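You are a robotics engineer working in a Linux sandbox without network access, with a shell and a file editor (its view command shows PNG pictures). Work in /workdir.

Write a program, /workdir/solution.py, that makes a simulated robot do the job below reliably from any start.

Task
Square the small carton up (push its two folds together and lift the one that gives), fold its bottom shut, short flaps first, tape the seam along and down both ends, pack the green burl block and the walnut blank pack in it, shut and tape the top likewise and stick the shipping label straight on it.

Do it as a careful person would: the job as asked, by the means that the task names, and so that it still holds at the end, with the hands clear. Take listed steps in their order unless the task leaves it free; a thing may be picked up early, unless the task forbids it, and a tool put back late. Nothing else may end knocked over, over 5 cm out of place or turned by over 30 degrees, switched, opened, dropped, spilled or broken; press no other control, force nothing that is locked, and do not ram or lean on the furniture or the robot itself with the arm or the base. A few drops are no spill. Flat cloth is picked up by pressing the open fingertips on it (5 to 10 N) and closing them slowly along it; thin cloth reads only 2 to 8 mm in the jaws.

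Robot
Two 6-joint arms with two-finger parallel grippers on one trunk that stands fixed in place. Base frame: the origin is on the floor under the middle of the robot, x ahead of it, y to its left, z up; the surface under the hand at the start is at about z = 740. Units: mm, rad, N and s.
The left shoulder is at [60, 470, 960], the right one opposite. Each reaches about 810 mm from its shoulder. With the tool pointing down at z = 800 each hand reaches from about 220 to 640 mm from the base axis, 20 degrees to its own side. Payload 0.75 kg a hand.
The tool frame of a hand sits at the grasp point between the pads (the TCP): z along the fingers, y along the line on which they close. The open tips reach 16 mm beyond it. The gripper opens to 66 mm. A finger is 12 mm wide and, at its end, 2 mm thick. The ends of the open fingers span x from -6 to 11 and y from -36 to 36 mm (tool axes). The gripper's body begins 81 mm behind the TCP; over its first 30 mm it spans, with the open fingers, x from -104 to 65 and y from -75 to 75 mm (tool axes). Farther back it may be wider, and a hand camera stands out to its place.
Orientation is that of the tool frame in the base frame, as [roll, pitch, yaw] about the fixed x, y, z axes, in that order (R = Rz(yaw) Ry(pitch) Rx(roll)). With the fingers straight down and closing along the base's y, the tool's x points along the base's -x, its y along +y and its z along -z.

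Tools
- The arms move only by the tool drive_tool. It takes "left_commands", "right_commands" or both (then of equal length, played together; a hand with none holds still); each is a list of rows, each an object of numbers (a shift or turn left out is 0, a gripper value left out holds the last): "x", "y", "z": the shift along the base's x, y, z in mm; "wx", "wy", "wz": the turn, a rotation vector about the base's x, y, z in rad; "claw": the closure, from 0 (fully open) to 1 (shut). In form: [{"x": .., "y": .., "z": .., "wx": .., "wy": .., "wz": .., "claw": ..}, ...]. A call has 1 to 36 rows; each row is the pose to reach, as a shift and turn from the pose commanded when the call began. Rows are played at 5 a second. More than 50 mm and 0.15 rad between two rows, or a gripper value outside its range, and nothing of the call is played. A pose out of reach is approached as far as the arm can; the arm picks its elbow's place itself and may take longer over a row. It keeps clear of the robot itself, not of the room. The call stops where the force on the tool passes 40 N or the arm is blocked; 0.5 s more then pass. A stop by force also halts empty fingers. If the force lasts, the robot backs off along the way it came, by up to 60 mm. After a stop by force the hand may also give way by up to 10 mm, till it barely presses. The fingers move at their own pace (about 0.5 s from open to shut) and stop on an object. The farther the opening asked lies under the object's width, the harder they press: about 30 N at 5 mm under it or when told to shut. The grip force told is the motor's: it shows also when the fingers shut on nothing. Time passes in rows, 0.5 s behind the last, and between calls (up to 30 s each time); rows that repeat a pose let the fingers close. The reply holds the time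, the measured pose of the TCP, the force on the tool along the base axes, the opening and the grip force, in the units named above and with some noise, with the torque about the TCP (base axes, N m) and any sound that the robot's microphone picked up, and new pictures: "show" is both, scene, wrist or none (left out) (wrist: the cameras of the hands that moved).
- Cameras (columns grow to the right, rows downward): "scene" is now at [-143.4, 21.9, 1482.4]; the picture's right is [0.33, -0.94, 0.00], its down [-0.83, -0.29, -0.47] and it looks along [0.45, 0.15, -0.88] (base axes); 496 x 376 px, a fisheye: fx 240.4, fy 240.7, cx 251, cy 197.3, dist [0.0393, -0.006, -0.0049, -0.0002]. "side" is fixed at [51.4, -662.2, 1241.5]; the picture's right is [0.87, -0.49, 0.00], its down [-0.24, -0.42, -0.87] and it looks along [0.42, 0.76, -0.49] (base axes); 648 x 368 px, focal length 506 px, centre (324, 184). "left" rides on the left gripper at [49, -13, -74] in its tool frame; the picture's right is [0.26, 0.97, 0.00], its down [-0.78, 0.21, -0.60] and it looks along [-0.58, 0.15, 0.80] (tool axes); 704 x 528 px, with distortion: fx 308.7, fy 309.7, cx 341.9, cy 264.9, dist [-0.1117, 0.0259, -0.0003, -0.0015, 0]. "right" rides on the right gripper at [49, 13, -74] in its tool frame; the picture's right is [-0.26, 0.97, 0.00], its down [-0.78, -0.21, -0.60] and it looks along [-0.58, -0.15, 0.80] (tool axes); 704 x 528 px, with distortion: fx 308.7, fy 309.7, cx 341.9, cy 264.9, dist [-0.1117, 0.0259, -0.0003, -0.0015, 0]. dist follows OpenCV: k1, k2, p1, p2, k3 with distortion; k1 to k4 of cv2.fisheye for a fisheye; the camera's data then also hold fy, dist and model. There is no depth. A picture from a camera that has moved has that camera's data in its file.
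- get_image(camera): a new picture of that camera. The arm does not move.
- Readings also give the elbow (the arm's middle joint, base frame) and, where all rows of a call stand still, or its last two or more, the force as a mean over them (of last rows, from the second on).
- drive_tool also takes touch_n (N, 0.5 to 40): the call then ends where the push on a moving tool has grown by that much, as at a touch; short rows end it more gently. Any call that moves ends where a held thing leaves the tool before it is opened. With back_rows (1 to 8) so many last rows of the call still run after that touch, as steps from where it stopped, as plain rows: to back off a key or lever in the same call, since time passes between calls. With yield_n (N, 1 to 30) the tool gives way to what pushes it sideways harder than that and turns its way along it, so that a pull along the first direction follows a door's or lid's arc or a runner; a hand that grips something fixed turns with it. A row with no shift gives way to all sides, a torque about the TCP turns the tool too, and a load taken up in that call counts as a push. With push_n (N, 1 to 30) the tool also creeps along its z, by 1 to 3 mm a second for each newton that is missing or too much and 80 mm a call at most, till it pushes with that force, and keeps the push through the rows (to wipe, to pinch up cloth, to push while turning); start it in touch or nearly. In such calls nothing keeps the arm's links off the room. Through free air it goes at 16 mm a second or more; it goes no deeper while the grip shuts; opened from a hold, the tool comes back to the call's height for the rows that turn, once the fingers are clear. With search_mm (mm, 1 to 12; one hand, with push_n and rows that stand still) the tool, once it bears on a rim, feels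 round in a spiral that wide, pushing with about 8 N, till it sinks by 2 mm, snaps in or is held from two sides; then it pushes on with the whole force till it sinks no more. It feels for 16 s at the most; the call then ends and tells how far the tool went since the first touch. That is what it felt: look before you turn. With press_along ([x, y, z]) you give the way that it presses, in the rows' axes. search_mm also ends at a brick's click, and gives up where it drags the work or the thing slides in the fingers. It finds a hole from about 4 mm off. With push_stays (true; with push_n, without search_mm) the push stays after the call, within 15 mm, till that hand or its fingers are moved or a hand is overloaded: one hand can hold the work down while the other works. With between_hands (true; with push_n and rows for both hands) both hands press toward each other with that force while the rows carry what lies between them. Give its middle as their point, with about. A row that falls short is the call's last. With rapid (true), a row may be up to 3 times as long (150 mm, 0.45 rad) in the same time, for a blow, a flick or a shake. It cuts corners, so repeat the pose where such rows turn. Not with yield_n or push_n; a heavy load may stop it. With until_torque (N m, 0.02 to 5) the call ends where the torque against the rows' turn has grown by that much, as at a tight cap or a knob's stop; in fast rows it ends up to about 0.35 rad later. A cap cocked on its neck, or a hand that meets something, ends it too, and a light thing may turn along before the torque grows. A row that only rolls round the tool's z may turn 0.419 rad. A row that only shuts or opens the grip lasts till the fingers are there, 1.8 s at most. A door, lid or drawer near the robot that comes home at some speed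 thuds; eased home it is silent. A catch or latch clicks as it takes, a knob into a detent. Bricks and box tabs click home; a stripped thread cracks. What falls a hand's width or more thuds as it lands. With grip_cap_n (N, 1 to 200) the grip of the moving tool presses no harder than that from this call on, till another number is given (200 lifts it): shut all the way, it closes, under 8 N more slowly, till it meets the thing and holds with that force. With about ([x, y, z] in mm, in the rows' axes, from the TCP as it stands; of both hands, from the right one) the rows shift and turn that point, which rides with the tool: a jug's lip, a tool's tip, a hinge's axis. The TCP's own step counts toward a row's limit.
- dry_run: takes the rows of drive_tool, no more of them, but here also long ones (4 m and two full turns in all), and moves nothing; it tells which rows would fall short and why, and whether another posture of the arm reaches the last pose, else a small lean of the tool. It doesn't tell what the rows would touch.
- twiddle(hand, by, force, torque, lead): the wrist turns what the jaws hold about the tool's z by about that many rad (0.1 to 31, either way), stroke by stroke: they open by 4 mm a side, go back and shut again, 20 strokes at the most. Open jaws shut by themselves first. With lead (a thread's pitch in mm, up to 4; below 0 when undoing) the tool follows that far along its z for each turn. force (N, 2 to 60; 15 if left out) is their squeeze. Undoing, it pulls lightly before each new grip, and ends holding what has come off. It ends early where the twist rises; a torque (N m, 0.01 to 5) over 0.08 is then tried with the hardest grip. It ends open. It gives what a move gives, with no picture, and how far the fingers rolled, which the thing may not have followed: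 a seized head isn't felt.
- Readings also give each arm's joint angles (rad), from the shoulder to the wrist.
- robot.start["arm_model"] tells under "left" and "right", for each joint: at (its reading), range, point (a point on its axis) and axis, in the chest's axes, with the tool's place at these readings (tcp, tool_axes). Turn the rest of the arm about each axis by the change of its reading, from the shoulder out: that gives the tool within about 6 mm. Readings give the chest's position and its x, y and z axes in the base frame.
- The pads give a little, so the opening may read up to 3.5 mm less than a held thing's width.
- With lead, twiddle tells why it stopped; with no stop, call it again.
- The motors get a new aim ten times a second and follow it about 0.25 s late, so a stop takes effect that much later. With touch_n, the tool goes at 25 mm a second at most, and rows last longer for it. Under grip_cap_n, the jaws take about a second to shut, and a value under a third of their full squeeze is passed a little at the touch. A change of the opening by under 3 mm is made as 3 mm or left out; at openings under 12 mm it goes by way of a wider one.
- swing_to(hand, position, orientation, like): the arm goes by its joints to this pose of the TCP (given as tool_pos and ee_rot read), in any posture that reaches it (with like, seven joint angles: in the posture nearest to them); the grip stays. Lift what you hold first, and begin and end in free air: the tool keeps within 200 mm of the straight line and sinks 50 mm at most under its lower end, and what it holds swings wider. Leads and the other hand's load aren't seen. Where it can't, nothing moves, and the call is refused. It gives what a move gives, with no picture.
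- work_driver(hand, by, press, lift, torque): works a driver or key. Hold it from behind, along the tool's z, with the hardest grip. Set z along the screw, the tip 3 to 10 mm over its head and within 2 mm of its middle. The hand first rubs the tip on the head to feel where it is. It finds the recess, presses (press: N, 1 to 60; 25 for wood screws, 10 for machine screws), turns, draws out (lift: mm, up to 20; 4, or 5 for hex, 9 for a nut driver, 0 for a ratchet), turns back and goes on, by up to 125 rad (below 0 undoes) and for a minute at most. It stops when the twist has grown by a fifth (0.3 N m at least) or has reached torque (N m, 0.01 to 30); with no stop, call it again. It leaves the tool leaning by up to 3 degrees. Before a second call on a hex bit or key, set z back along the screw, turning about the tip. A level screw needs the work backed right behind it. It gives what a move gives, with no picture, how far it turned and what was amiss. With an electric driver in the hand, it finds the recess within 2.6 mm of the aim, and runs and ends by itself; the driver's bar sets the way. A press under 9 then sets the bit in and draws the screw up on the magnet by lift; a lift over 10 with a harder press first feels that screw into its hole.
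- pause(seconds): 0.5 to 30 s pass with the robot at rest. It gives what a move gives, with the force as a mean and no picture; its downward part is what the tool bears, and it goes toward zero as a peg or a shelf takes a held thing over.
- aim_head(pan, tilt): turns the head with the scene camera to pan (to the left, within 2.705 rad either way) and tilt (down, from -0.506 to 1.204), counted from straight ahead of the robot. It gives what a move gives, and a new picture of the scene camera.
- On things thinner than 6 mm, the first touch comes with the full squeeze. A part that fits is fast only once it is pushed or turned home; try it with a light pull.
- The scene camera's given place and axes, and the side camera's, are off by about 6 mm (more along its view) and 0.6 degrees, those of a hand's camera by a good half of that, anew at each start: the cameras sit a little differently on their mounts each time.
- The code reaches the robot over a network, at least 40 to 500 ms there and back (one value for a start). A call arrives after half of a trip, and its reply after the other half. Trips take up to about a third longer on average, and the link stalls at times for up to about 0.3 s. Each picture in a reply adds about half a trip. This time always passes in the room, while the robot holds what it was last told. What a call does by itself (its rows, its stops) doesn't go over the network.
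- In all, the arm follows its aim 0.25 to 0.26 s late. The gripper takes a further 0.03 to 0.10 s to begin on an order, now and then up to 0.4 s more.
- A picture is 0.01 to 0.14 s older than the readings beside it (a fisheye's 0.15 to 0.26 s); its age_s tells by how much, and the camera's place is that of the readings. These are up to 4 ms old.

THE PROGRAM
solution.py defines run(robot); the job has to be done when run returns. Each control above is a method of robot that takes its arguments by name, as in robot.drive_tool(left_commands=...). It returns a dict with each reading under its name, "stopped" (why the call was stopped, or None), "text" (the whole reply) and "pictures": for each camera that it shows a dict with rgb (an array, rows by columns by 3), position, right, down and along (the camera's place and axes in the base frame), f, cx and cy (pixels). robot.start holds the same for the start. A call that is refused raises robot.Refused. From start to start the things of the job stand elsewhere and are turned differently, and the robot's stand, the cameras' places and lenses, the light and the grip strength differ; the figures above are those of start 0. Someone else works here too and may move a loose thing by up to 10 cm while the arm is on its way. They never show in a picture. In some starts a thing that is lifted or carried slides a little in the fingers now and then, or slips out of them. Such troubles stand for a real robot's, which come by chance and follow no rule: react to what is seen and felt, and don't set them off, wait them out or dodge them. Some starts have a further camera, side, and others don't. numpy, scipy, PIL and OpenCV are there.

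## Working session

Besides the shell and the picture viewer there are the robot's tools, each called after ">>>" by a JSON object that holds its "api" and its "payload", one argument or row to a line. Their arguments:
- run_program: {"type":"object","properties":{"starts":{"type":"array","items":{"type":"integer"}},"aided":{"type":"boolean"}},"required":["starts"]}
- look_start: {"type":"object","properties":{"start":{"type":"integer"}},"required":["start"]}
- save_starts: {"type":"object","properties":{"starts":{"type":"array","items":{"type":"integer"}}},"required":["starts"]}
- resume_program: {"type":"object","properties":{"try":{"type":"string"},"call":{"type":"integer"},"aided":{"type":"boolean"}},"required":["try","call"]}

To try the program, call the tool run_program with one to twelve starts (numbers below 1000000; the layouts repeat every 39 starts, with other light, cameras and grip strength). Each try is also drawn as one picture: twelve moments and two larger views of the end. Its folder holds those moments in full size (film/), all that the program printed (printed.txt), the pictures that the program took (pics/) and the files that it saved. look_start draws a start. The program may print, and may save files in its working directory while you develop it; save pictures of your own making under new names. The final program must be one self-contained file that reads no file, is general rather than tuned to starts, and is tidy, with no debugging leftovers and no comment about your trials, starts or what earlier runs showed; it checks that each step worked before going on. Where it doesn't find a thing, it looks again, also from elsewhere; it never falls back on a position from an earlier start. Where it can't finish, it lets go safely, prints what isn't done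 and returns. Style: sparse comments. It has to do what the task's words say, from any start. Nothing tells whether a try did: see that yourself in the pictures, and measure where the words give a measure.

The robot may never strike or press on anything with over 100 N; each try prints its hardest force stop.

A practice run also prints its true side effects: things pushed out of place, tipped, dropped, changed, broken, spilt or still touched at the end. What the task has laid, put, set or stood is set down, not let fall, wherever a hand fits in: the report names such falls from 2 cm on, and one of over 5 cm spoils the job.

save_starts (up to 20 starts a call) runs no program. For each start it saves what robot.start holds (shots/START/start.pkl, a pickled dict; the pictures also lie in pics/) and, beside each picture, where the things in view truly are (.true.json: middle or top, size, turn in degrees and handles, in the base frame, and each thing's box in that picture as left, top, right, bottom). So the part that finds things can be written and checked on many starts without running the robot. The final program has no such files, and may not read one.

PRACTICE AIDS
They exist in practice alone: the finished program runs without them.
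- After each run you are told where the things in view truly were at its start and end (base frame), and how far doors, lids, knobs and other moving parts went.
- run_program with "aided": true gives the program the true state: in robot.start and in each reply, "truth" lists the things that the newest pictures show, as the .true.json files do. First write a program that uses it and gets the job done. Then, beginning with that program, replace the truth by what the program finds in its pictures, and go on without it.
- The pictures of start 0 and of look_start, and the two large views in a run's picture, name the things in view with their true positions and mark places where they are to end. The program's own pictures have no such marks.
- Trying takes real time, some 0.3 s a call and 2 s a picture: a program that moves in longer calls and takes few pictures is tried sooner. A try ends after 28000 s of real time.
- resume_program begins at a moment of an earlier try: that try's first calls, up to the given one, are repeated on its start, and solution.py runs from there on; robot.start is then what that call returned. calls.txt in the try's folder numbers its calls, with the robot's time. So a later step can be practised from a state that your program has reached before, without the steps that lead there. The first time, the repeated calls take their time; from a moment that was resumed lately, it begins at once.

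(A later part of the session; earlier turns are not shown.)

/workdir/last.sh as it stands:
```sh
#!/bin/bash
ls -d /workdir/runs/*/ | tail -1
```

```bash
cd /workdir && sed -n '/== 7 pack/,/== 8/p' runs/093_start27/out.txt | cut -c1-200; echo; sed -n '/== 7 pack/,/== 8/p' runs/093_start24/out.txt | cut -c1-200
```

```text
== 7 pack the blocks: call 416 t=917
[420 t932] see ottom [378 -162 -1 93 0 -38 3 -41 -2] 0.73 true ottom [374 -163 -1 92 -1 -38 0 -18 0]
[424 t944] flap | L e[-3 -1 2] F[2 0 1] g44 | R e[0 0 -1] F[2 0 0] g2 
[426 t946] green [373 132 740] y4 true [369 130 757] y-177 t0; walnu [391 266 740] y-39 true [388 264 751] y-40 t0;
[427 t946] green [373 132 740] y4 true [369 130 757] y-177 t0; walnu [391 266 740] y-39 true [388 264 751] y-40 t0;
   block shows [100 100]
[432 t958] lifted L [380 135 881] g45 [345 131 864] y-177 t1 [388 264 751] y-40 t0
[435 t965] see ottom [352 -70 3 93 0 -37 1 -38 -3] 0.72 true ottom [348 -72 3 92 -1 -37 0 -18 0]
[438 t972] down | L e[-1 -1 0] F[-1 0 2] g45 | R e[1 -1 -1] F[0 -1 2] g2 
[440 t977] packed L [348 19 965] g62 [347 -74 761] y91 t0 [388 264 751] y-40 t0
[443 t984] walnu [391 266 740] y-39 true [388 264 751] y-40 t0;
[444 t984] walnu [391 266 740] y-39 true [388 264 751] y-40 t0;
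   block shows [100 67]
[449 t994] lifted L [393 248 871] g44 [372 -186 761] y88 t0 [364 267 859] y-42 t0
  [450] STOPPED stopped in row 6 (left hand): the held thing left the tool; the comman
  [450] heard: thud
  FAILED: the left hand lost what it held
[458 t1010] see ottom [377 -182 0 92 0 -38 2 -19 -1] 0.80 true ?
[462 t1022] see ottom [377 -195 0 92 0 -55 2 -38 0] 0.84 true ottom [373 -196 -1 92 -1 -53 0 -40 0]
[466 t1036] flap | L e[-1 -1 2] F[1 0 1] g44 | R e[1 0 -2] F[2 -1 2] g2 
[469 t1044] see ottom [353 -73 2 92 0 -52 0 -38 -2] 0.75 true ottom [350 -74 2 92 -1 -54 0 -40 0]
[472 t1051] down | L e[-2 1 -2] F[-2 4 4] g44 | R e[1 -1 -1] F[0 0 2] g2 
[474 t1056] packed L [352 18 950] g62 [350 -76 761] y90 t0 [374 171 751] y-62 t0
[477 t1063] see ottom [360 -81 -31 93 0 -53 1 -41 0] 0.83 true ottom [358 -82 -31 92 -1 -54 0 -40 0]
[480 t1067] see ottom [361 -81 -31 93 0 -52 2 -42 -1] 0.84 true ottom [358 -82 -31 92 -1 -53 0 -40 0]
== 8 fold the top shut: call 480 t=1067

== 7 pack the blocks: call 322 t=654
[326 t668] see ottom [375 -161 0 90 0 -36 3 -46 -2] 0.76 true ottom [375 -162 0 90 -1 -38 0 -19 0]
[330 t681] flap | L e[-2 -1 2] F[1 -1 1] g44 | R e[1 -1 -2] F[0 0 0] g3 
[332 t683] green [365 159 740] y-12 true [365 160 757] y169 t0; walnu [409 303 740] y-39 true [410 302 751] y-39 t0;
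[333 t683] green [365 160 740] y-12 true [365 160 757] y169 t0; walnu [409 303 740] y-39 true [410 302 751] y-39 t0;
   block shows [100 100]
  [339] STOPPED stopped in row 4 (left hand): the held thing left the tool; the comman
  retry: the left hand lost what it held
[344 t712] green [356 160 740] y-15 true [356 160 757] y165 t0; walnu [409 303 740] y-39 true [410 302 751] y-39 t0;
   block shows [100 100]
  [350] STOPPED stopped in row 4 (left hand): the held thing left the tool; the comman
  retry: the left hand lost what it held
[355 t742] green [342 162 740] y-18 true [342 162 757] y161 t0; walnu [409 303 740] y-39 true [410 302 751] y-39 t0;
   block shows [100 100]
[361 t759] lifted L [294 172 881] g45 [320 163 860] y161 t5 [410 302 751] y-39 t0
[364 t766] see ottom [355 -73 15 87 0 -35 -4 -42 2] 0.76 true ottom [358 -74 15 90 0 -35 0 -19 0]
[367 t772] down | L e[0 1 0] F[-1 4 5] g45 | R e[-2 -3 -3] F[0 -2 1] g3 
[369 t777] packed L [332 13 964] g62 [355 -76 761] y-75 t0 [410 302 751] y-39 t0
[372 t784] walnu [409 304 740] y-39 true [410 302 751] y-39 t0;
[373 t784] walnu [410 304 740] y-39 true [410 302 751] y-39 t0;
   block shows [100 67]
  [378] STOPPED stopped in row 4 (left hand): the held thing left the tool; the comman
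  retry: the left hand lost what it held
[382 t798] walnu [401 296 740] y-37 true [402 295 751] y-37 t0;
   block shows [100 33]
[386 t804] walnu [401 296 740] y-37 true [402 295 751] y-37 t0;
[390 t813] lifted L [405 278 871] g43 [376 -181 761] y-90 t0 [380 296 857] y-37 t1
[393 t818] see ottom [365 -70 15 90 0 -34 -1 -43 3] 0.73 true ottom [366 -71 15 90 -1 -35 0 -19 0]
[396 t825] down | L e[2 -2 3] F[1 -1 3] g43 | R e[-1 -3 -2] F[-2 -2 2] g3 
[398 t829] packed L [341 15 952] g62 [363 -72 761] y-75 t0 [367 -75 789] y-75 t0
[401 t837] see ottom [363 -83 -32 89 0 -34 0 -25 1] 0.80 true ottom [365 -85 -33 90 0 -36 0 -19 0]
[404 t840] see ottom [362 -84 -33 89 -1 -34 1 -16 1] 0.80 true ottom [365 -86 -33 90 -1 -36 0 -19 0]
== 8 fold the top shut: call 404 t=840
```

```bash
cd /workdir && cat src/a_core.py src/b_robot.py
```

```text
import math
import re
from contextlib import suppress
from itertools import product

import cv2
import numpy as np
from scipy import ndimage
from scipy.optimize import least_squares
from scipy.spatial.transform import Rotation

X, Y, Z = np.eye(3)
DOWN = np.diag([-1.0, 1.0, -1.0])


class Failed(Exception):
    pass


def vec(*a):
    return np.array(a, float)


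def unit(v):
    return np.asarray(v, float) / np.linalg.norm(v)


def rot(axis, deg):
    return Rotation.from_rotvec(unit(axis) * math.radians(deg)).as_matrix()


def rotvec(R):
    return Rotation.from_matrix(R).as_rotvec()


def from_rotvec(w):
    return Rotation.from_rotvec(w).as_matrix()


def pose(p=(0, 0, 0), R=np.eye(3)):
    T = np.eye(4)
    T[:3, :3], T[:3, 3] = R, p
    return T


def inv(T):
    return pose(-T[:3, :3].T @ T[:3, 3], T[:3, :3].T)


def apply(T, p):
    return np.asarray(p, float) @ T[:3, :3].T + T[:3, 3]


def shifted(T, d):
    return pose(T[:3, 3] + d, T[:3, :3])


def blend(A, B, s):
    w = rotvec(B[:3, :3] @ A[:3, :3].T)
    return pose(A[:3, 3] + s * (B[:3, 3] - A[:3, 3]), from_rotvec(s * w) @ A[:3, :3])


def gap(A, B):
    return np.linalg.norm(B[:3, 3] - A[:3, 3]), np.linalg.norm(rotvec(B[:3, :3] @ A[:3, :3].T))


def aim(z, x):
    """Tool axes with the fingers along z and the camera's side as near to x as can be."""
    z = unit(z)
    y = unit(np.cross(z, x))
    return np.column_stack([np.cross(y, z), y, z])


def ry(a):
    c, s = math.cos(a), math.sin(a)
    return np.array([[c, 0, s], [0, 1, 0], [-s, 0, c]])


def rz(a):
    c, s = math.cos(a), math.sin(a)
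    return np.array([[c, -s, 0], [s, c, 0], [0, 0, 1]])


def placed(x, y, z, yaw):
    return pose((x, y, z), rz(math.radians(yaw)))


def heading(T):
    return math.degrees(math.atan2(T[1, 0], T[0, 0]))


def outside(points, T, half):
    """How far points lie outside a box; below zero inside it."""
    e = np.abs(apply(inv(T), points)) - half
    return np.linalg.norm(np.maximum(e, 0), axis=-1) + np.minimum(e.max(-1), 0)


UPPER, CRANK, FORE, HAND = 305.9, 0.196, 300.0, 199.8
Q_LOW = vec(-3.05, -1.81, 0.035, -3.05, -1.83, -3.05)
Q_HIGH = vec(3.05, 1.22, 3.10, 3.05, 2.19, 3.05)
SIGN = {"left": -1, "right": 1}
# How far each arm's six joints and its shoulder are from where the robot believes them; calibration fills this in.
AS_READ = np.zeros(9)
errors = dict.fromkeys(SIGN, AS_READ)


def shoulder(side):
    return vec(60, -470 * SIGN[side], 960)


def forward(side, q, joints=False, error=None):
    s, error = SIGN[side], errors[side] if error is None else error
    q = q + error[:6]
    R = rz(s * q[0])
    elbow = shoulder(side) + error[6:] + R @ ry(q[1] + CRANK) @ Z * UPPER
    R = R @ ry(q[1] + q[2])
    wrist = elbow + R[:, 2] * FORE
    R = R @ rz(s * q[3]) @ ry(q[4]) @ rz(s * q[5])
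    T = pose(wrist + R[:, 2] * HAND, R)
    return (T, elbow, wrist) if joints else T


def inverse(side, T, error=None):
    """The joint sets, elbow up, that put the tool at T, whatever the joints' ranges."""
    s, error = SIGN[side], errors[side] if error is None else error
    w = T[:3, 3] - T[:3, 2] * HAND - shoulder(side) - error[6:]
    c = (w @ w - UPPER ** 2 - FORE ** 2) / (2 * UPPER * FORE)
    if abs(c) >= 1:
        return []
    bend = math.acos(c)
    waist = math.atan2(w[1], w[0])
    q1 = math.atan2(math.hypot(w[0], w[1]), w[2]) - math.atan2(FORE * math.sin(bend), UPPER + FORE * c) - CRANK
    q2 = bend + CRANK
    M = (rz(waist) @ ry(q1 + q2)).T @ T[:3, :3]
    out = []
    for k in (1, -1):
        q3 = math.atan2(k * M[1, 2], k * M[0, 2])
        q5 = math.atan2(k * M[2, 1], -k * M[2, 0])
        out.append(vec(s * waist, q1, q2, s * q3, k * math.acos(np.clip(M[2, 2], -1, 1)), s * q5) - error[:6])
    return out


def nearest(side, T, q, error=None):
    """The joints that follow on from q when the tool goes to T."""
    sets = inverse(side, T, error)
    for p in sets:
        p[[3, 5]] = q[[3, 5]] + (p[[3, 5]] - q[[3, 5]] + math.pi) % (2 * math.pi) - math.pi
    return min(sets, key=lambda p: np.abs(p - q).sum()) if sets else None


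def margin(q):
    return min((q - Q_LOW).min(), (Q_HIGH - q).min(), q[2] - CRANK - 0.15, q[4] - 0.1)


def finely(poses):
    fine = poses[:1]
    for A, B in zip(poses, poses[1:]):
        n = math.ceil(max(gap(A, B)[0] / 40, gap(A, B)[1] / 0.15, 1))
        fine += [blend(A, B, (k + 1) / n) for k in range(n)]
    return fine


def follow(side, poses, q):
    """The joints along a path that begins at q, or None where it leaves the arm's reach."""
    way = []
    for T in finely(poses):
        q = nearest(side, T, q)
        if q is None:
            return None
        way.append(q)
    return np.array(way)


def ease(side, poses):
    """How far a path stays from the joints' ends and from a straight wrist, and the joints to begin it with."""
    sets = inverse(side, poses[0])
    way = follow(side, poses, sets[0]) if sets else None
    if way is None:
        return -9.0, None
    return min(0.3, *map(margin, way), 0.8 - np.abs(np.diff(way, axis=0)).max(initial=0)), way[0]


def posture(side, *poses):
    score, q = ease(side, list(poses))
    if score < -0.08:
        raise Failed(f"the {side} hand can't reach {poses[-1][:3, 3].round()}")
    return q


class Camera:
    def __init__(self, picture):
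        self.rgb = picture["rgb"]
        self.T = pose(picture["position"], np.column_stack([picture[k] for k in ("right", "down", "along")]))
        u, _, vt = np.linalg.svd(self.T[:3, :3])
        self.T[:3, :3] = u @ vt
        self.K = np.array([[picture["f"], 0, picture["cx"]], [0, picture.get("fy", picture["f"]), picture["cy"]], [0, 0, 1.0]])
        self.fisheye = picture.get("model") == "fisheye"
        self.dist = np.array(picture.get("dist", np.zeros(5)), float)

    def pixels(self, p):
        """Pixels of points given in the camera's own frame."""
        z = np.maximum(p[..., 2], 1e-3)
        x, y = p[..., 0] / z, p[..., 1] / z
        r2 = x * x + y * y
        d = self.dist
        if self.fisheye:
            r = np.sqrt(r2) + 1e-9
            t = np.arctan(r)
            k = t * (1 + d[0] * t ** 2 + d[1] * t ** 4 + d[2] * t ** 6 + d[3] * t ** 8) / r
            u, v = x * k, y * k
        else:
            m = np.minimum(r2, 3.0)
            k = 1 + d[0] * m + d[1] * m ** 2 + d[4] * m ** 3
            u = x * k + 2 * d[2] * x * y + d[3] * (m + 2 * np.minimum(x * x, 3))
            v = y * k + d[2] * (m + 2 * np.minimum(y * y, 3)) + 2 * d[3] * x * y
        return np.stack([self.K[0, 0] * u + self.K[0, 2], self.K[1, 1] * v + self.K[1, 2]], -1)

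    def project(self, p):
        return self.pixels(apply(inv(self.T), p))


STIFFNESS = vec(90, 207, 225, 75, 140, 18)
SAG = vec(0, 10, 10.5, 0, 0, 0) / 1000
PLAY = vec(4.5, 6.5, 7, 5, 3.5, 4) / 1000
NO_FORCE = np.zeros(3)
CLUTTER = 815.0
HULL = np.array([(0, s * y, z, r) for s in (1, -1) for y, z, r in ((33, 8, 9), (40, -35, 16), (60, -96, 20), (20, -96, 25))]
                + [(50, 0, -78, 20), (-82, 0, -115, 28), (-40, 0, -125, 20), (0, 0, -140, 35), (0, 0, -195, 40)], float)


def row(base, T, claw):
    d = T[:3, 3] - base[:3, 3]
    w = rotvec(T[:3, :3] @ base[:3, :3].T)
    out = dict(zip(("x", "y", "z", "wx", "wy", "wz"), map(float, (*d, *w))))
    if claw is not None:
        out["claw"] = float(claw)
    return out


def along_path(poses, p):
    """The pose on a path that lies nearest to the point p."""
    best = []
    for A, B in zip(poses, poses[1:]):
        d = B[:3, 3] - A[:3, 3]
        best.append(blend(A, B, np.clip((p - A[:3, 3]) @ d / max(d @ d, 1e-9), 0, 1)))
    return min(best, key=lambda T: np.linalg.norm(T[:3, 3] - p))


class Arm:
    """goal is where the tool is meant to be; cmd is what the soft joints are told so that it gets there."""

    def __init__(self, rig, side):
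        self.rig, self.side = rig, side
        self.effort, self.trend, self.lost = NO_FORCE, np.zeros(6), True
        self.carry()
        self.cmd, self.goal = self.felt_command(), self.read

    def carry(self, weight=0.0, middle=(0, 0, 0), point=(0, 0, 0), balls=()):
        """What the hand holds: its weight, its middle, the point where efforts act and balls round it (tool frame)."""
        self.weight, self.points = weight, np.array([middle, point], float)
        self.hull = np.vstack([HULL, *balls])

    def joints_at(self, raw):
        rough = np.delete(np.array(self.rig.last[self.side + "_joint angles"], float), 2)
        q = nearest(self.side, raw, rough, AS_READ)
        return rough if q is None else q

    def balls(self, q):
        T, elbow, wrist = forward(self.side, q, True)
        arm = [wrist + s * (elbow - wrist) for s in (0.2, 0.4, 0.6)]
        return np.vstack([apply(T, self.hull[:, :3]), arm]), np.append(self.hull[:, 3], [35] * 3)

    @property
    def raw(self):
        r = self.rig.last
        return pose(r[self.side + "_tool_pos"], Rotation.from_euler("xyz", r[self.side + "_ee_rot"]).as_matrix())

    @property
    def q(self):
        return self.joints_at(self.raw)

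    @property
    def read(self):
        return forward(self.side, self.q)

    @property
    def opening(self):
        return self.rig.last[self.side + "_finger_gap"]

    @property
    def force(self):
        return np.array(self.rig.last[self.side + "_contact_force"], float)

    @property
    def moment(self):
        return np.array(self.rig.last[self.side + "_moment"], float) * 1000

    def away(self, *shifts):
        """Poses at these shifts from the goal, cut short where the arm doesn't reach so far."""
        def reached(T):
            q = nearest(self.side, T, self.q)
            return q is not None and margin(q) > 0

        cuts = ((1, 1, 1), (0.5, 0.5, 1), (0, 0, 1), (0, 0, 0.6), (0, 0, 0.3))
        return [next(filter(reached, (shifted(self.goal, np.multiply(d, cut)) for cut in cuts)), self.goal) for d in shifts]

    def command(self, q, effort, trend):
        loads, torque = np.array([Z * self.weight, effort]), 0
        if loads.any():
            p = apply(forward(self.side, q), self.points)
            torque = vec(*(np.sum((apply(forward(self.side, q + d), self.points) - p) * loads) * 10 for d in np.eye(6) * 1e-4))
        return forward(self.side, q - SAG + PLAY * trend + torque / STIFFNESS, error=AS_READ)

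    def felt_command(self):
        return self.command(self.q, -self.force - Z * self.weight, 0)

    def gave_up(self, cmd):
        """After lagging far behind, the robot drops its command; the motors' force tells whether it has."""
        felt, told = (self.felt_command() - self.raw)[:3, 3], (cmd - self.raw)[:3, 3]
        return math.hypot(*told[:2]) > 18 and felt[:2] @ told[:2] < 0.35 * told[:2] @ told[:2]

    def commands(self, steps):
        q, out = nearest(self.side, self.goal, self.q), []
        q = self.q if q is None else q
        for T, effort in steps:
            new = nearest(self.side, T, q)
            if new is None or margin(new) < -0.05:
                raise Failed(f"the {self.side} hand can't reach {T[:3, 3].round()}")
            self.trend, q = np.clip(self.trend + (new - q) / 0.004, -1, 1), new
            out.append(self.command(q, effort, self.trend))
        return out


class Rig:
    def __init__(self, robot):
        self.robot, self.last = robot, robot.start
        errors.update(left=AS_READ, right=AS_READ)
        self.left, self.right = Arm(self, "left"), Arm(self, "right")
        self.obstacles, self.sounds = {}, []

    def call(self, name, **args):
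        try:
            reply = getattr(self.robot, name)(**args)
        except self.robot.Refused as why:
            raise Failed(f"{name} was refused: {why}")
        if "left_tool_pos" in reply:
            self.last = reply
        self.sounds += [str(v) for k, v in reply.items() if "heard" in k]
        return reply

    def play(self, commands, gaps, **options):
        """Send lists of commanded poses of equal length; returns why it was stopped, or None."""
        arms = list(commands)
        rows = {a: [] for a in arms}
        for i in range(len(commands[arms[0]])):
            at = {a: rows[a][-1] if rows[a] else a.cmd for a in arms}
            n = max(1, *(math.ceil(max(d / 49, w / 0.147)) for d, w in (gap(at[a], commands[a][i]) for a in arms)))
            for a in arms:
                rows[a] += [blend(at[a], commands[a][i], (k + 1) / n) for k in range(n)]
        total = len(rows[arms[0]])
        size = math.ceil(total / math.ceil(total / 36))
        claws = {a: 1 - g / 66 for a, g in gaps.items() if g is not None}
        lists = {a.side + "_commands": [row(a.cmd, T, claws.get(a)) for T in rows[a][:size]] for a in arms}
        reply = self.call("drive_tool", **lists, **options)
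        stop = reply["stopped"] or ""
        for a in arms:
            played = [a.cmd] + rows[a][:size]
            short = any(key.startswith(a.side + " hand") and "reach" in key for key in reply)
            if "row's line" in stop:
                a.cmd, a.lost = along_path(played, a.raw[:3, 3]), True
            elif stop or short or a.gave_up(played[-1]):
                a.cmd, a.lost = a.felt_command(), True
            else:
                a.cmd = played[-1]
        if stop and "row's line" not in stop:
            for a in {self.left, self.right} - set(arms):
                told, a.cmd, a.lost = a.cmd, a.felt_command(), True
                if a.effort.any() and a.side + " hand" not in stop:
                    self.play({a: [told]}, {})
        if "left the tool" in stop:
            for a in arms:
                if a.weight and a.opening < 12:
                    a.carry()
                    return f"the {a.side} hand lost what it held"
            size, stop = int(re.search(r"\d+", stop)[0]), ""
        if stop or size == total:
            return stop
        return self.play({a: rows[a][size:] for a in arms}, gaps, **options)

    def drive(self, paths, gaps={}, efforts={}, speed=150.0, spin=0.6, hold=0, **options):
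        """Take the tools through lists of poses while they exert forces (one for all poses, or one for each).

        Returns whether it ended at a touch that was asked for."""
        arms = list(paths)
        steps = {a: [] for a in arms}
        at = {a: (a.goal, a.effort) for a in arms}
        for i in range(len(paths[arms[0]])):
            to = {a: (paths[a][i], np.broadcast_to(efforts.get(a, NO_FORCE), (len(paths[a]), 3))[i]) for a in arms}
            n = 1
            for a in arms:
                d, w = gap(at[a][0], to[a][0])
                ramp = np.linalg.norm(to[a][1] - at[a][1]) / 4
                n = max(n, math.ceil(max(d / min(speed / 5, 40), w / min(spin / 5, 0.125), ramp) - 1e-6))
            for a in arms:
                steps[a] += [(blend(at[a][0], to[a][0], s), at[a][1] + s * (to[a][1] - at[a][1])) for s in np.arange(1, n + 1) / n]
            at = to
        commands = {a: a.commands(steps[a] + steps[a][-1:] * hold) for a in arms}
        stop = self.play(commands, gaps, **options)
        for a in arms:
            a.goal, a.effort = (a.read, NO_FORCE) if stop else at[a]
        if stop and "as much as was asked" not in stop:
            raise Failed(stop)
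        return bool(stop)

    def go(self, arm, *poses, opening=None, effort=NO_FORCE, **options):
        return self.drive({arm: list(poses) or [arm.goal]}, {arm: opening}, {arm: effort}, **options)

    def trim(self, arm, z):
        """Bring the tool to this height as closely as the joints' friction allows."""
        for _ in range(3):
            miss = z - arm.read[2, 3]
            if abs(miss) > 0.9:
                self.go(arm, shifted(arm.goal, miss * Z))

    def seat(self, goals, effort, short=6.0, also=NO_FORCE):
        """Go to these poses and press there, wherever the surface turns out to be; returns the shifts from the poses."""
        way = unit(effort)
        depths = {a: -short for a in goals}
        for _ in range(6):
            self.drive({a: [shifted(T, depths[a] * way)] for a, T in goals.items()}, efforts={a: effort + also for a in goals}, speed=50)
            slacks = {a: (apply(a.read, a.points[1]) - apply(a.goal, a.points[1])) @ way for a in goals}
            note('     slack', *('%.1f+%.1f F %s' % (depths[a], slacks[a], I(a.force)) for a in goals))
            if max(map(abs, slacks.values())) < 1.5:
                break
            depths = {a: depths[a] + np.clip(slacks[a], -8, 8) for a in goals}
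        return [a.goal[:3, 3] - T[:3, 3] for a, T in goals.items()]

    def room(self, arm, q, others):
        """The distances of an arm from the things on the table, from each obstacle and from other balls."""
        p, r = arm.balls(q)
        out = [p[:, 2] - CLUTTER] + [outside(p, *box) for box in self.obstacles.values()]
        out += [(np.linalg.norm(p[:, None] - c, axis=2) - s).min(1) for c, s in others]
        return (np.array(out) - r).min(1)

    def route(self, arm, start, end, others):
        """Joints from start to end; the hand rises and draws in at either end as far as it must to pass clear."""
        legs = []
        for q in (start, end):
            T = forward(arm.side, q)
            home = unit((shoulder(arm.side) + 150 * X - T[:3, 3]) * (1, 1, 0))
            steps = ((0, 0), (50, 0), (40, 70), (110, 60), (110, 160), (190, 160))
            ways = [follow(arm.side, [T, shifted(T, up * Z + min(up, back) / 3 * home), shifted(T, up * Z + back * home)], q) for up, back in steps]
            legs.append([w if k else w[:1] for k, w in enumerate(ways) if w is not None and (k == 0 or min(map(margin, w)) > 0)])
        wanted = np.minimum(np.minimum(self.room(arm, start, others), self.room(arm, end, others)) - 3, 25)
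        best = (-np.inf, None)
        for _, i, j in sorted((i + j, i, j) for i in range(len(legs[0])) for j in range(len(legs[1]))):
            out, back = legs[0][i], legs[1][j][::-1]
            n = math.ceil(np.abs(back[0] - out[-1]).max() / 0.12) + 1
            way = np.vstack([out, np.linspace(out[-1], back[0], n + 1)[1:-1], back])
            best = max(best, (min((self.room(arm, q, others) - wanted).min() for q in way), way), key=lambda b: b[0])
            if best[0] >= 0:
                break
        return best[1]

    def travel(self, targets, gaps={}):
        """Go to poses in free air, or to given joint angles."""
        starts = {a: nearest(a.side, a.goal, a.q) for a in (self.left, self.right)}
        ends = {**starts, **{a: T if np.ndim(T) == 1 else posture(a.side, T) for a, T in targets.items()}}
        ways = {a: self.route(a, starts[a], ends[a], [b.balls(q[b]) for q in (starts, ends) for b in q if b is not a]) for a in targets}
        n = max(len(w) for w in ways.values())
        paths = {a: [forward(a.side, w[min(i, len(w) - 1)]) for i in range(1, n)] for a, w in ways.items()}
        self.drive(paths, gaps, speed=200.0)
        for a in targets:
            if a.lost or gap(a.read, a.goal)[0] > 16:
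                self.swing(a, a.goal)

    def swing(self, arm, T, like=None):
        q = nearest(arm.side, T, arm.q if like is None else like)
        if q is None:
            raise Failed(f"the {arm.side} hand can't reach {T[:3, 3].round()}")
        arm.trend = np.clip((q - arm.q) / 0.004, -1, 1)
        cmd = arm.command(q, NO_FORCE, arm.trend)
        reply = self.call("swing_to", hand=arm.side, position=[float(a) for a in cmd[:3, 3]],
                          orientation=[float(a) for a in Rotation.from_matrix(cmd[:3, :3]).as_euler("xyz")],
                          like=[float(a) for a in np.insert(q, 2, 0)])
        arm.effort, arm.lost = NO_FORCE, bool(reply["stopped"])
        arm.cmd, arm.goal = (arm.felt_command(), arm.read) if arm.lost else (cmd, T)
        if arm.lost:
            raise Failed(reply["stopped"])

    def picture(self, name):
        return self.robot.get_image(camera=name)["pictures"][name]
```

```bash
cd /workdir && cat lt.py; python3 lt.py 335 340 093_start24 green; python3 lt.py 347 351 093_start24 green;  python3 lt.py 358 361 093_start24 green; python3 lt.py 375 379 093_start24 walnut
```

```text
import pickle,sys,subprocess,numpy as np
d=subprocess.getoutput('./last.sh') if len(sys.argv)<4 else subprocess.getoutput('ls -d runs/%s* | head -1'%sys.argv[3])
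names=sys.argv[4:] or ['small carton','small carton left wall']
f=lambda a:str(np.round(a).astype(int).tolist()).replace(',','')
for e in pickle.load(open(d+'/log.pkl','rb')):
    r=e['reply']
    if int(sys.argv[1])<=e['n']<=int(sys.argv[2]) and e['name']!='get_image':
        T={t['name']:t for t in r.get('truth',[])}
        s=' '.join('%s %s'%(f(T[n]['centre']),T[n].get('now') if T[n].get('now') is not None else 'y%s t%s'%(T[n].get('yaw'),T[n].get('tilt'))) for n in names if n in T)
        print(e['n'],e['name'][:3],'L',f(r['left_tool_pos']),f(r['left_contact_force']),'R',f(r['right_tool_pos']),f(r['right_contact_force']),'g%d'%r['right_finger_gap'],s,(r.get('stopped') or '')[11:30])
335 dri L [394 152 880] [-2 3 0] R [372 -288 885] [0 1 0] g2  
337 dri L [337 166 771] [0 0 0] R [372 -288 885] [1 1 0] g2  
338 dri L [337 166 771] [0 0 1] R [372 -288 885] [0 0 0] g2  
339 dri L [317 167 878] [1 0 0] R [372 -288 885] [1 0 0] g2  row 4 (left hand): 
340 dri L [316 167 944] [0 0 -2] R [372 -288 885] [0 0 0] g2  
348 dri L [329 168 771] [0 0 0] R [372 -288 885] [-1 -1 0] g2  
349 dri L [329 168 771] [0 -1 2] R [372 -288 885] [0 0 -1] g2  
350 dri L [308 168 877] [-1 1 -2] R [372 -288 885] [-1 -1 0] g2  row 4 (left hand): 
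351 dri L [306 170 940] [0 1 -1] R [372 -288 885] [0 -1 0] g2  
359 dri L [317 170 772] [2 -1 1] R [372 -288 885] [0 -1 0] g2  
360 dri L [316 170 771] [0 1 2] R [372 -288 885] [0 -1 0] g2  
361 dri L [296 172 876] [0 0 -3] R [372 -288 885] [0 0 -1] g2  
376 dri L [431 278 761] [-2 0 1] R [376 -286 884] [0 -1 0] g2  
377 dri L [432 277 761] [-1 1 -1] R [376 -286 884] [0 -1 0] g2  
378 dri L [412 282 869] [0 0 -1] R [376 -286 884] [0 -1 1] g2  row 4 (left hand): 
379 dri L [411 285 934] [0 -1 -1] R [376 -286 884] [0 -1 1] g2  
```

```bash
cd /workdir && cat src/c_carton.py src/d1_fit.py
```

```text
TABLE = 740.0
LONG, SHORT, DEEP, FLAP, CARD = 220.0, 150.0, 101.0, 76.0, 3.6
LYING = np.array([[0, 0, 1], [1, 0, 0], [0, 1, 0.0]])


def panels(angle=90.0, upper=(0, 0, 0, 0), lower=(0, 0, 0, 0)):
    """Pose and half sizes of the walls, the upper and the lower flaps, each four in the order -y, +x, +y, -x.

    The carton's frame has x along the seam and z along the tube; a panel's z points outward."""
    a = math.radians(angle)
    d = vec(-math.cos(a), math.sin(a), 0) * SHORT / 2
    corners = [-X * LONG / 2 - d, X * LONG / 2 - d, X * LONG / 2 + d, -X * LONG / 2 + d]
    walls, flaps = [], {1: [], -1: []}
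    for i in range(4):
        p, q = corners[i], corners[(i + 1) % 4]
        along, half = unit(q - p), np.linalg.norm(q - p) / 2
        out, reach = np.cross(along, Z), DEEP / 2 - CARD * (i % 2)
        walls.append((pose((p + q) / 2 + out * CARD / 2, np.column_stack([along, Z, out])), vec(half, reach, CARD / 2)))
        for s, bends in ((1, upper), (-1, lower)):
            b = math.radians(bends[i])
            up, face = s * Z * math.cos(b) - out * math.sin(b), out * math.cos(b) + s * Z * math.sin(b)
            middle = (p + q) / 2 + s * Z * reach + up * FLAP / 2 + face * CARD / 2
            flaps[s].append((pose(middle, np.column_stack([np.cross(up, face), up, face])), vec(half - 3, FLAP / 2, CARD / 2)))
    return walls + flaps[1] + flaps[-1]


class Carton:
    """It lies on a long wall, stands on its open flaps, or stands on its shut bottom.

    The state holds x, y, yaw, the walls' angle, a rise and the four upper flaps' angles."""

    def __init__(self, stance, state):
        self.stance, self.state = stance, np.array(state, float)
        x, y, self.yaw, self.angle, rise = self.state[:5]
        self.flaps = self.state[5:]
        self.base = placed(x, y, TABLE + rise, self.yaw)
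        a = math.radians(self.angle)
        self.frame = self.base @ {"lying": pose((0, -SHORT / 2 * math.cos(a), CARD + SHORT / 2 * math.sin(a)), LYING),
                                  "on flaps": pose((FLAP + DEEP / 2) * Z), "on bottom": pose((CARD + DEEP / 2) * Z)}[stance]
        self.rim = shifted(self.frame, DEEP / 2 * Z)
        self.lower = np.full(4, 90.0 if stance == "on bottom" else 0.0)
        self.panels = [(self.frame @ T, half) for T, half in panels(self.angle, self.flaps, self.lower)]

    @staticmethod
    def at(stance, T, flaps=(0, 0, 0, 0), angle=90):
        return Carton(stance, (*T[:2, 3], heading(T), angle, 0, *flaps))

    def corners(self):
        return np.vstack([apply(T, CORNERS * half) for T, half in self.panels])

    def bounds(self):
        p = apply(inv(self.base), self.corners())
        return self.base @ pose((p.max(0) + p.min(0)) / 2), (p.max(0) - p.min(0)) / 2

    def edges(self):
        edges, weights = [], []
        for i, (T, (hx, hy, _)) in enumerate(self.panels[:8 if self.stance == "on bottom" else 12]):
            n, wall = 4 if i % 2 else 6, i < 4
            edges.append(rectangle(T, hx + CARD / 2 * wall, hy + CARD / 2 * wall, (n, 3, n, 0) if wall else (0, 2, n, 2)))
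            if wall:
                weights += [abs(self.lower[i]) > 15] * n + [1] * 3 + [abs(self.flaps[i]) > 15] * n
            else:
                weights += [0.6] * 2 + [1] * n + [0.6] * 2
        return np.vstack(edges), np.array(weights, float), [(T, vec(hx - 2, hy - 2 + 2 * (i < 4), 0.4)) for i, (T, (hx, hy, _)) in enumerate(self.panels)]


STEP = 0.5
CORNERS = np.array([(a, b, c) for a in (-1, 1) for b in (-1, 1) for c in (-1, 1)], float)


def pieces(a, b, n):
    p = np.linspace(a, b, n + 1)
    return np.stack([p[:-1], p[1:]], 1)


def outline(points, counts):
    """Short pieces along a closed polygon; a side with a count of 0 is left out."""
    return np.vstack([pieces(a, b, n) for a, b, n in zip(points, np.roll(points, -1, 0), counts) if n])


def rectangle(T, hx, hy, counts, z=0.0):
    return outline(apply(T, [(-hx, -hy, z), (hx, -hy, z), (hx, hy, z), (-hx, hy, z)]), counts)


def circle(T, centre, r, n):
    a = np.linspace(0, 2 * math.pi, n, endpoint=False)
    return outline(apply(T, np.column_stack([np.cos(a), np.sin(a), 0 * a]) * r * (1 + 3.3 / n ** 2) + centre), [1] * n)


def screened(eye, points, solids):
    """Which points lie behind one of the boxes, each a pose and half sizes."""
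    out = np.zeros(len(points), bool)
    for T, half in solids:
        o, p = apply(inv(T), eye), apply(inv(T), points)
        d = p - o + 1e-9
        a, b = (-half - o) / d, (half - o) / d
        enter, leave = np.minimum(a, b).max(1), np.maximum(a, b).min(1)
        out |= (enter < leave) & (enter < 1 - 4 / np.linalg.norm(d, axis=1))
    return out


class View(Camera):
    """A picture in which models are fitted by their edges."""

    def __init__(self, picture, mount=np.eye(4)):
        super().__init__(picture)
        self.T = self.T @ mount
        self.image = self.rgb.astype(np.float32) / 160
        self.hidden = np.zeros(self.rgb.shape[:2], np.float32)

    def balance(self, shade):
        """Measure the colours against the table's. Red that has burnt out is judged by green and blue."""
        self.image /= shade
        red, green, blue = self.image.transpose(2, 0, 1)
        red[:] = np.maximum(red, (self.rgb[..., 0] > 246) * green * np.sqrt(green / (blue + 1e-3)))

    def hide(self, points):
        """Leave out what lies behind the hull of these points."""
        cv2.fillConvexPoly(self.hidden, cv2.convexHull(np.int32(self.project(points).clip(-999, 1999))), 1)

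    def sample(self, image, px, border=0):
        flat = px.reshape(len(px), -1, 2).astype(np.float32)
        out = cv2.remap(image, flat, None, cv2.INTER_LINEAR, borderMode=cv2.BORDER_CONSTANT, borderValue=(border,) * 3)
        return out.reshape(px.shape[:-1] + image.shape[2:])

    def shows(self, points, test):
        """The share of these points, as far as they are in sight, whose colour passes the test."""
        px = self.project(np.reshape(points, (1, -1, 3)))
        seen = self.sample(self.hidden, px, 1) < 0.5
        return np.sum(seen * (test(self.sample(self.image, px)) > 0.3)) / max(seen.sum(), seen.size / 3)

    def responses(self, ends, reach, gate):
        """For each piece, how much of an edge the picture shows at offsets across it (0 to 1), and where it is hidden."""
        along = ends[:, 1] - ends[:, 0]
        normal = along[:, ::-1] * (1, -1) / (np.linalg.norm(along, axis=1, keepdims=True) + 1e-9)
        offsets = np.arange(-reach - 2, reach + 2 + STEP, STEP)
        px = ends[:, :1, None] + np.linspace(0.06, 0.94, 8)[:, None, None] * along[:, None, None] + offsets[:, None] * normal[:, None, None]
        colour = self.sample(self.image, px).mean(1)
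        a, b = colour[:, 2:-6], colour[:, 6:-2]
        rise = np.linalg.norm(b - a, axis=2) + 1e-3
        d = np.log((b + 0.05) / (a + 0.05))
        contrast = np.sqrt(d.mean(2) ** 2 + 9 * d.var(2)) * gate(colour[:, :-8], colour[:, 8:]) / 0.045
        contrast = ndimage.maximum_filter1d(contrast, 3, axis=1) ** 2
        hidden = ndimage.maximum_filter1d(self.sample(self.hidden, px, 1).max(1), 5, axis=1)[:, 4:-4] > 0.3
        return (rise / ndimage.maximum_filter1d(rise, 9, axis=1)) ** 2 * contrast / (contrast + 1), hidden, normal

    def fit(self, model, guess, spread, gate):
        """The parameters near guess at which the model's edges lie on the picture's, and the share of them found.

        model gives pieces of edges (in space, or seen by a camera of its own), their weights and boxes that may hide them."""
        guess, spread = np.array(guess, float), np.array(spread, float)
        x, rng = guess, np.random.default_rng(0)
        for width, starts in ((1, 8), (0.8, 6), (0.5, 3), (0.25, 2), (0.1, 1)):
            edges, weights, solids = model(x)
            weights = np.broadcast_to(weights, len(edges))
            use = (weights > 0) & ~screened(self.T[:3, 3], edges.mean(1), solids)
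            ends = self.project(edges[use])
            slopes = np.stack([self.project(model(x + d)[0][use].mean(1)) - self.project(edges[use].mean(1)) for d in np.diag(spread / 20)], -1) * 20
            reach = int(np.clip(np.percentile(np.linalg.norm(slopes, axis=(1, 2)), 90) * 2.2 * width + 3, 4, 75))
            response, hidden, normal = self.responses(ends, reach, gate)
            slopes = np.einsum("ni,nij->nj", normal, slopes)
            weight = weights[use] * np.clip(np.linalg.norm(ends[:, 1] - ends[:, 0], axis=1) / 6, 0, 1)
            table = np.where(hidden, 0.3, response) * weight[:, None]
            step = search(table, slopes / STEP, (x - guess) / spread, width, rng, starts)
            x = x + step * spread
        at = np.arange(len(table)), np.clip(np.rint(slopes @ step / STEP + reach / STEP).astype(int), 0, table.shape[1] - 1)
        shown = weight * ~hidden[at]
        return x, float(ndimage.maximum_filter1d(response, 3, axis=1)[at] @ shown / (shown.sum() + 2))

    def sightings(self, model, T, reach=3):
        """Rows of: a point on an edge of the model, the pixel at which it shows, the edge's normal there and a weight."""
        edges, _, solids = model[0](T)
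        edges = edges[~screened(self.T[:3, 3], edges.mean(1), solids)]
        ends, middles = self.project(edges), edges.mean(1)
        response, hidden, normal = self.responses(ends, reach, model[1])
        weight = response.max(1) * ~hidden.any(1) * np.clip(np.linalg.norm(ends[:, 1] - ends[:, 0], axis=1) / 10, 0, 1)
        pixels = self.project(middles) + normal * (response.argmax(1) * STEP - reach)[:, None]
        return np.column_stack([middles, pixels, normal, weight])[weight > 0.3]

    def misses(self, T, sightings):
        """By how many pixels a camera at T would see these edges elsewhere."""
        return ((self.pixels(apply(inv(T), sightings[:, :3])) - sightings[:, 3:5]) * sightings[:, 5:7]).sum(1) * sightings[:, 7]

    def locate(self, model, T, spread, pivot=np.zeros(3)):
        """The nudge that brings the camera to where it sees the model at T as the picture shows it."""
        return self.fit(lambda x: model[0](self.T @ inv(nudged(self.T, x, pivot)) @ T), np.zeros(6), spread, model[1])


def nudged(T, x, pivot=np.zeros(3)):
    """T shifted along and turned (in degrees) about its own axes through this point."""
    return T @ pose(pivot + x[:3], from_rotvec(np.radians(x[3:6]))) @ pose(-pivot)


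def search(table, slopes, offset, width, rng, starts):
    """The step that moves all rows of the table onto their highest values, found by narrowing down random tries."""
    n, size = table.shape
    rows = np.arange(n) * size

    def scores(tries, blur):
        smooth = ndimage.gaussian_filter1d(ndimage.maximum_filter1d(table, 1 + 2 * int(blur / 2), axis=1), max(blur / 2, 0.6), axis=1).ravel()
        d = np.clip(tries @ slopes.T + size // 2, 0, size - 1.001)
        i = d.astype(int)
        return (smooth[rows + i] * (1 + i - d) + smooth[rows + i + 1] * (d - i)).sum(1) - 0.25 * ((tries + offset) ** 2).sum(1)

    def narrow(mean, root):
        for _ in range(12):
            tries = mean + rng.standard_normal((500, len(mean))) @ root.T
            best = tries[np.argsort(scores(tries, np.median(np.linalg.norm(slopes @ root, axis=1)) * 0.25))[-40:]]
            mean, root = best.mean(0), np.linalg.cholesky(np.cov(best.T).reshape(root.shape) + 0.12 * root @ root.T)
        return mean

    ends = np.array([narrow(rng.standard_normal(len(offset)) * width * (k > 0), np.eye(len(offset)) * width * (0.7 if k else 1.2)) for k in range(starts)])
    return ends[scores(ends, 2).argmax()]


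def tint(colour):
    """Red and blue against green, whatever the brightness."""
    c = np.log(colour + 0.05)
    return np.stack([c[..., 0] - c[..., 1], c[..., 2] - c[..., 1]], -1)


def like(colour, wanted, width):
    return np.exp(-0.5 * ((tint(colour) - wanted) ** 2).sum(-1) / width ** 2)
```

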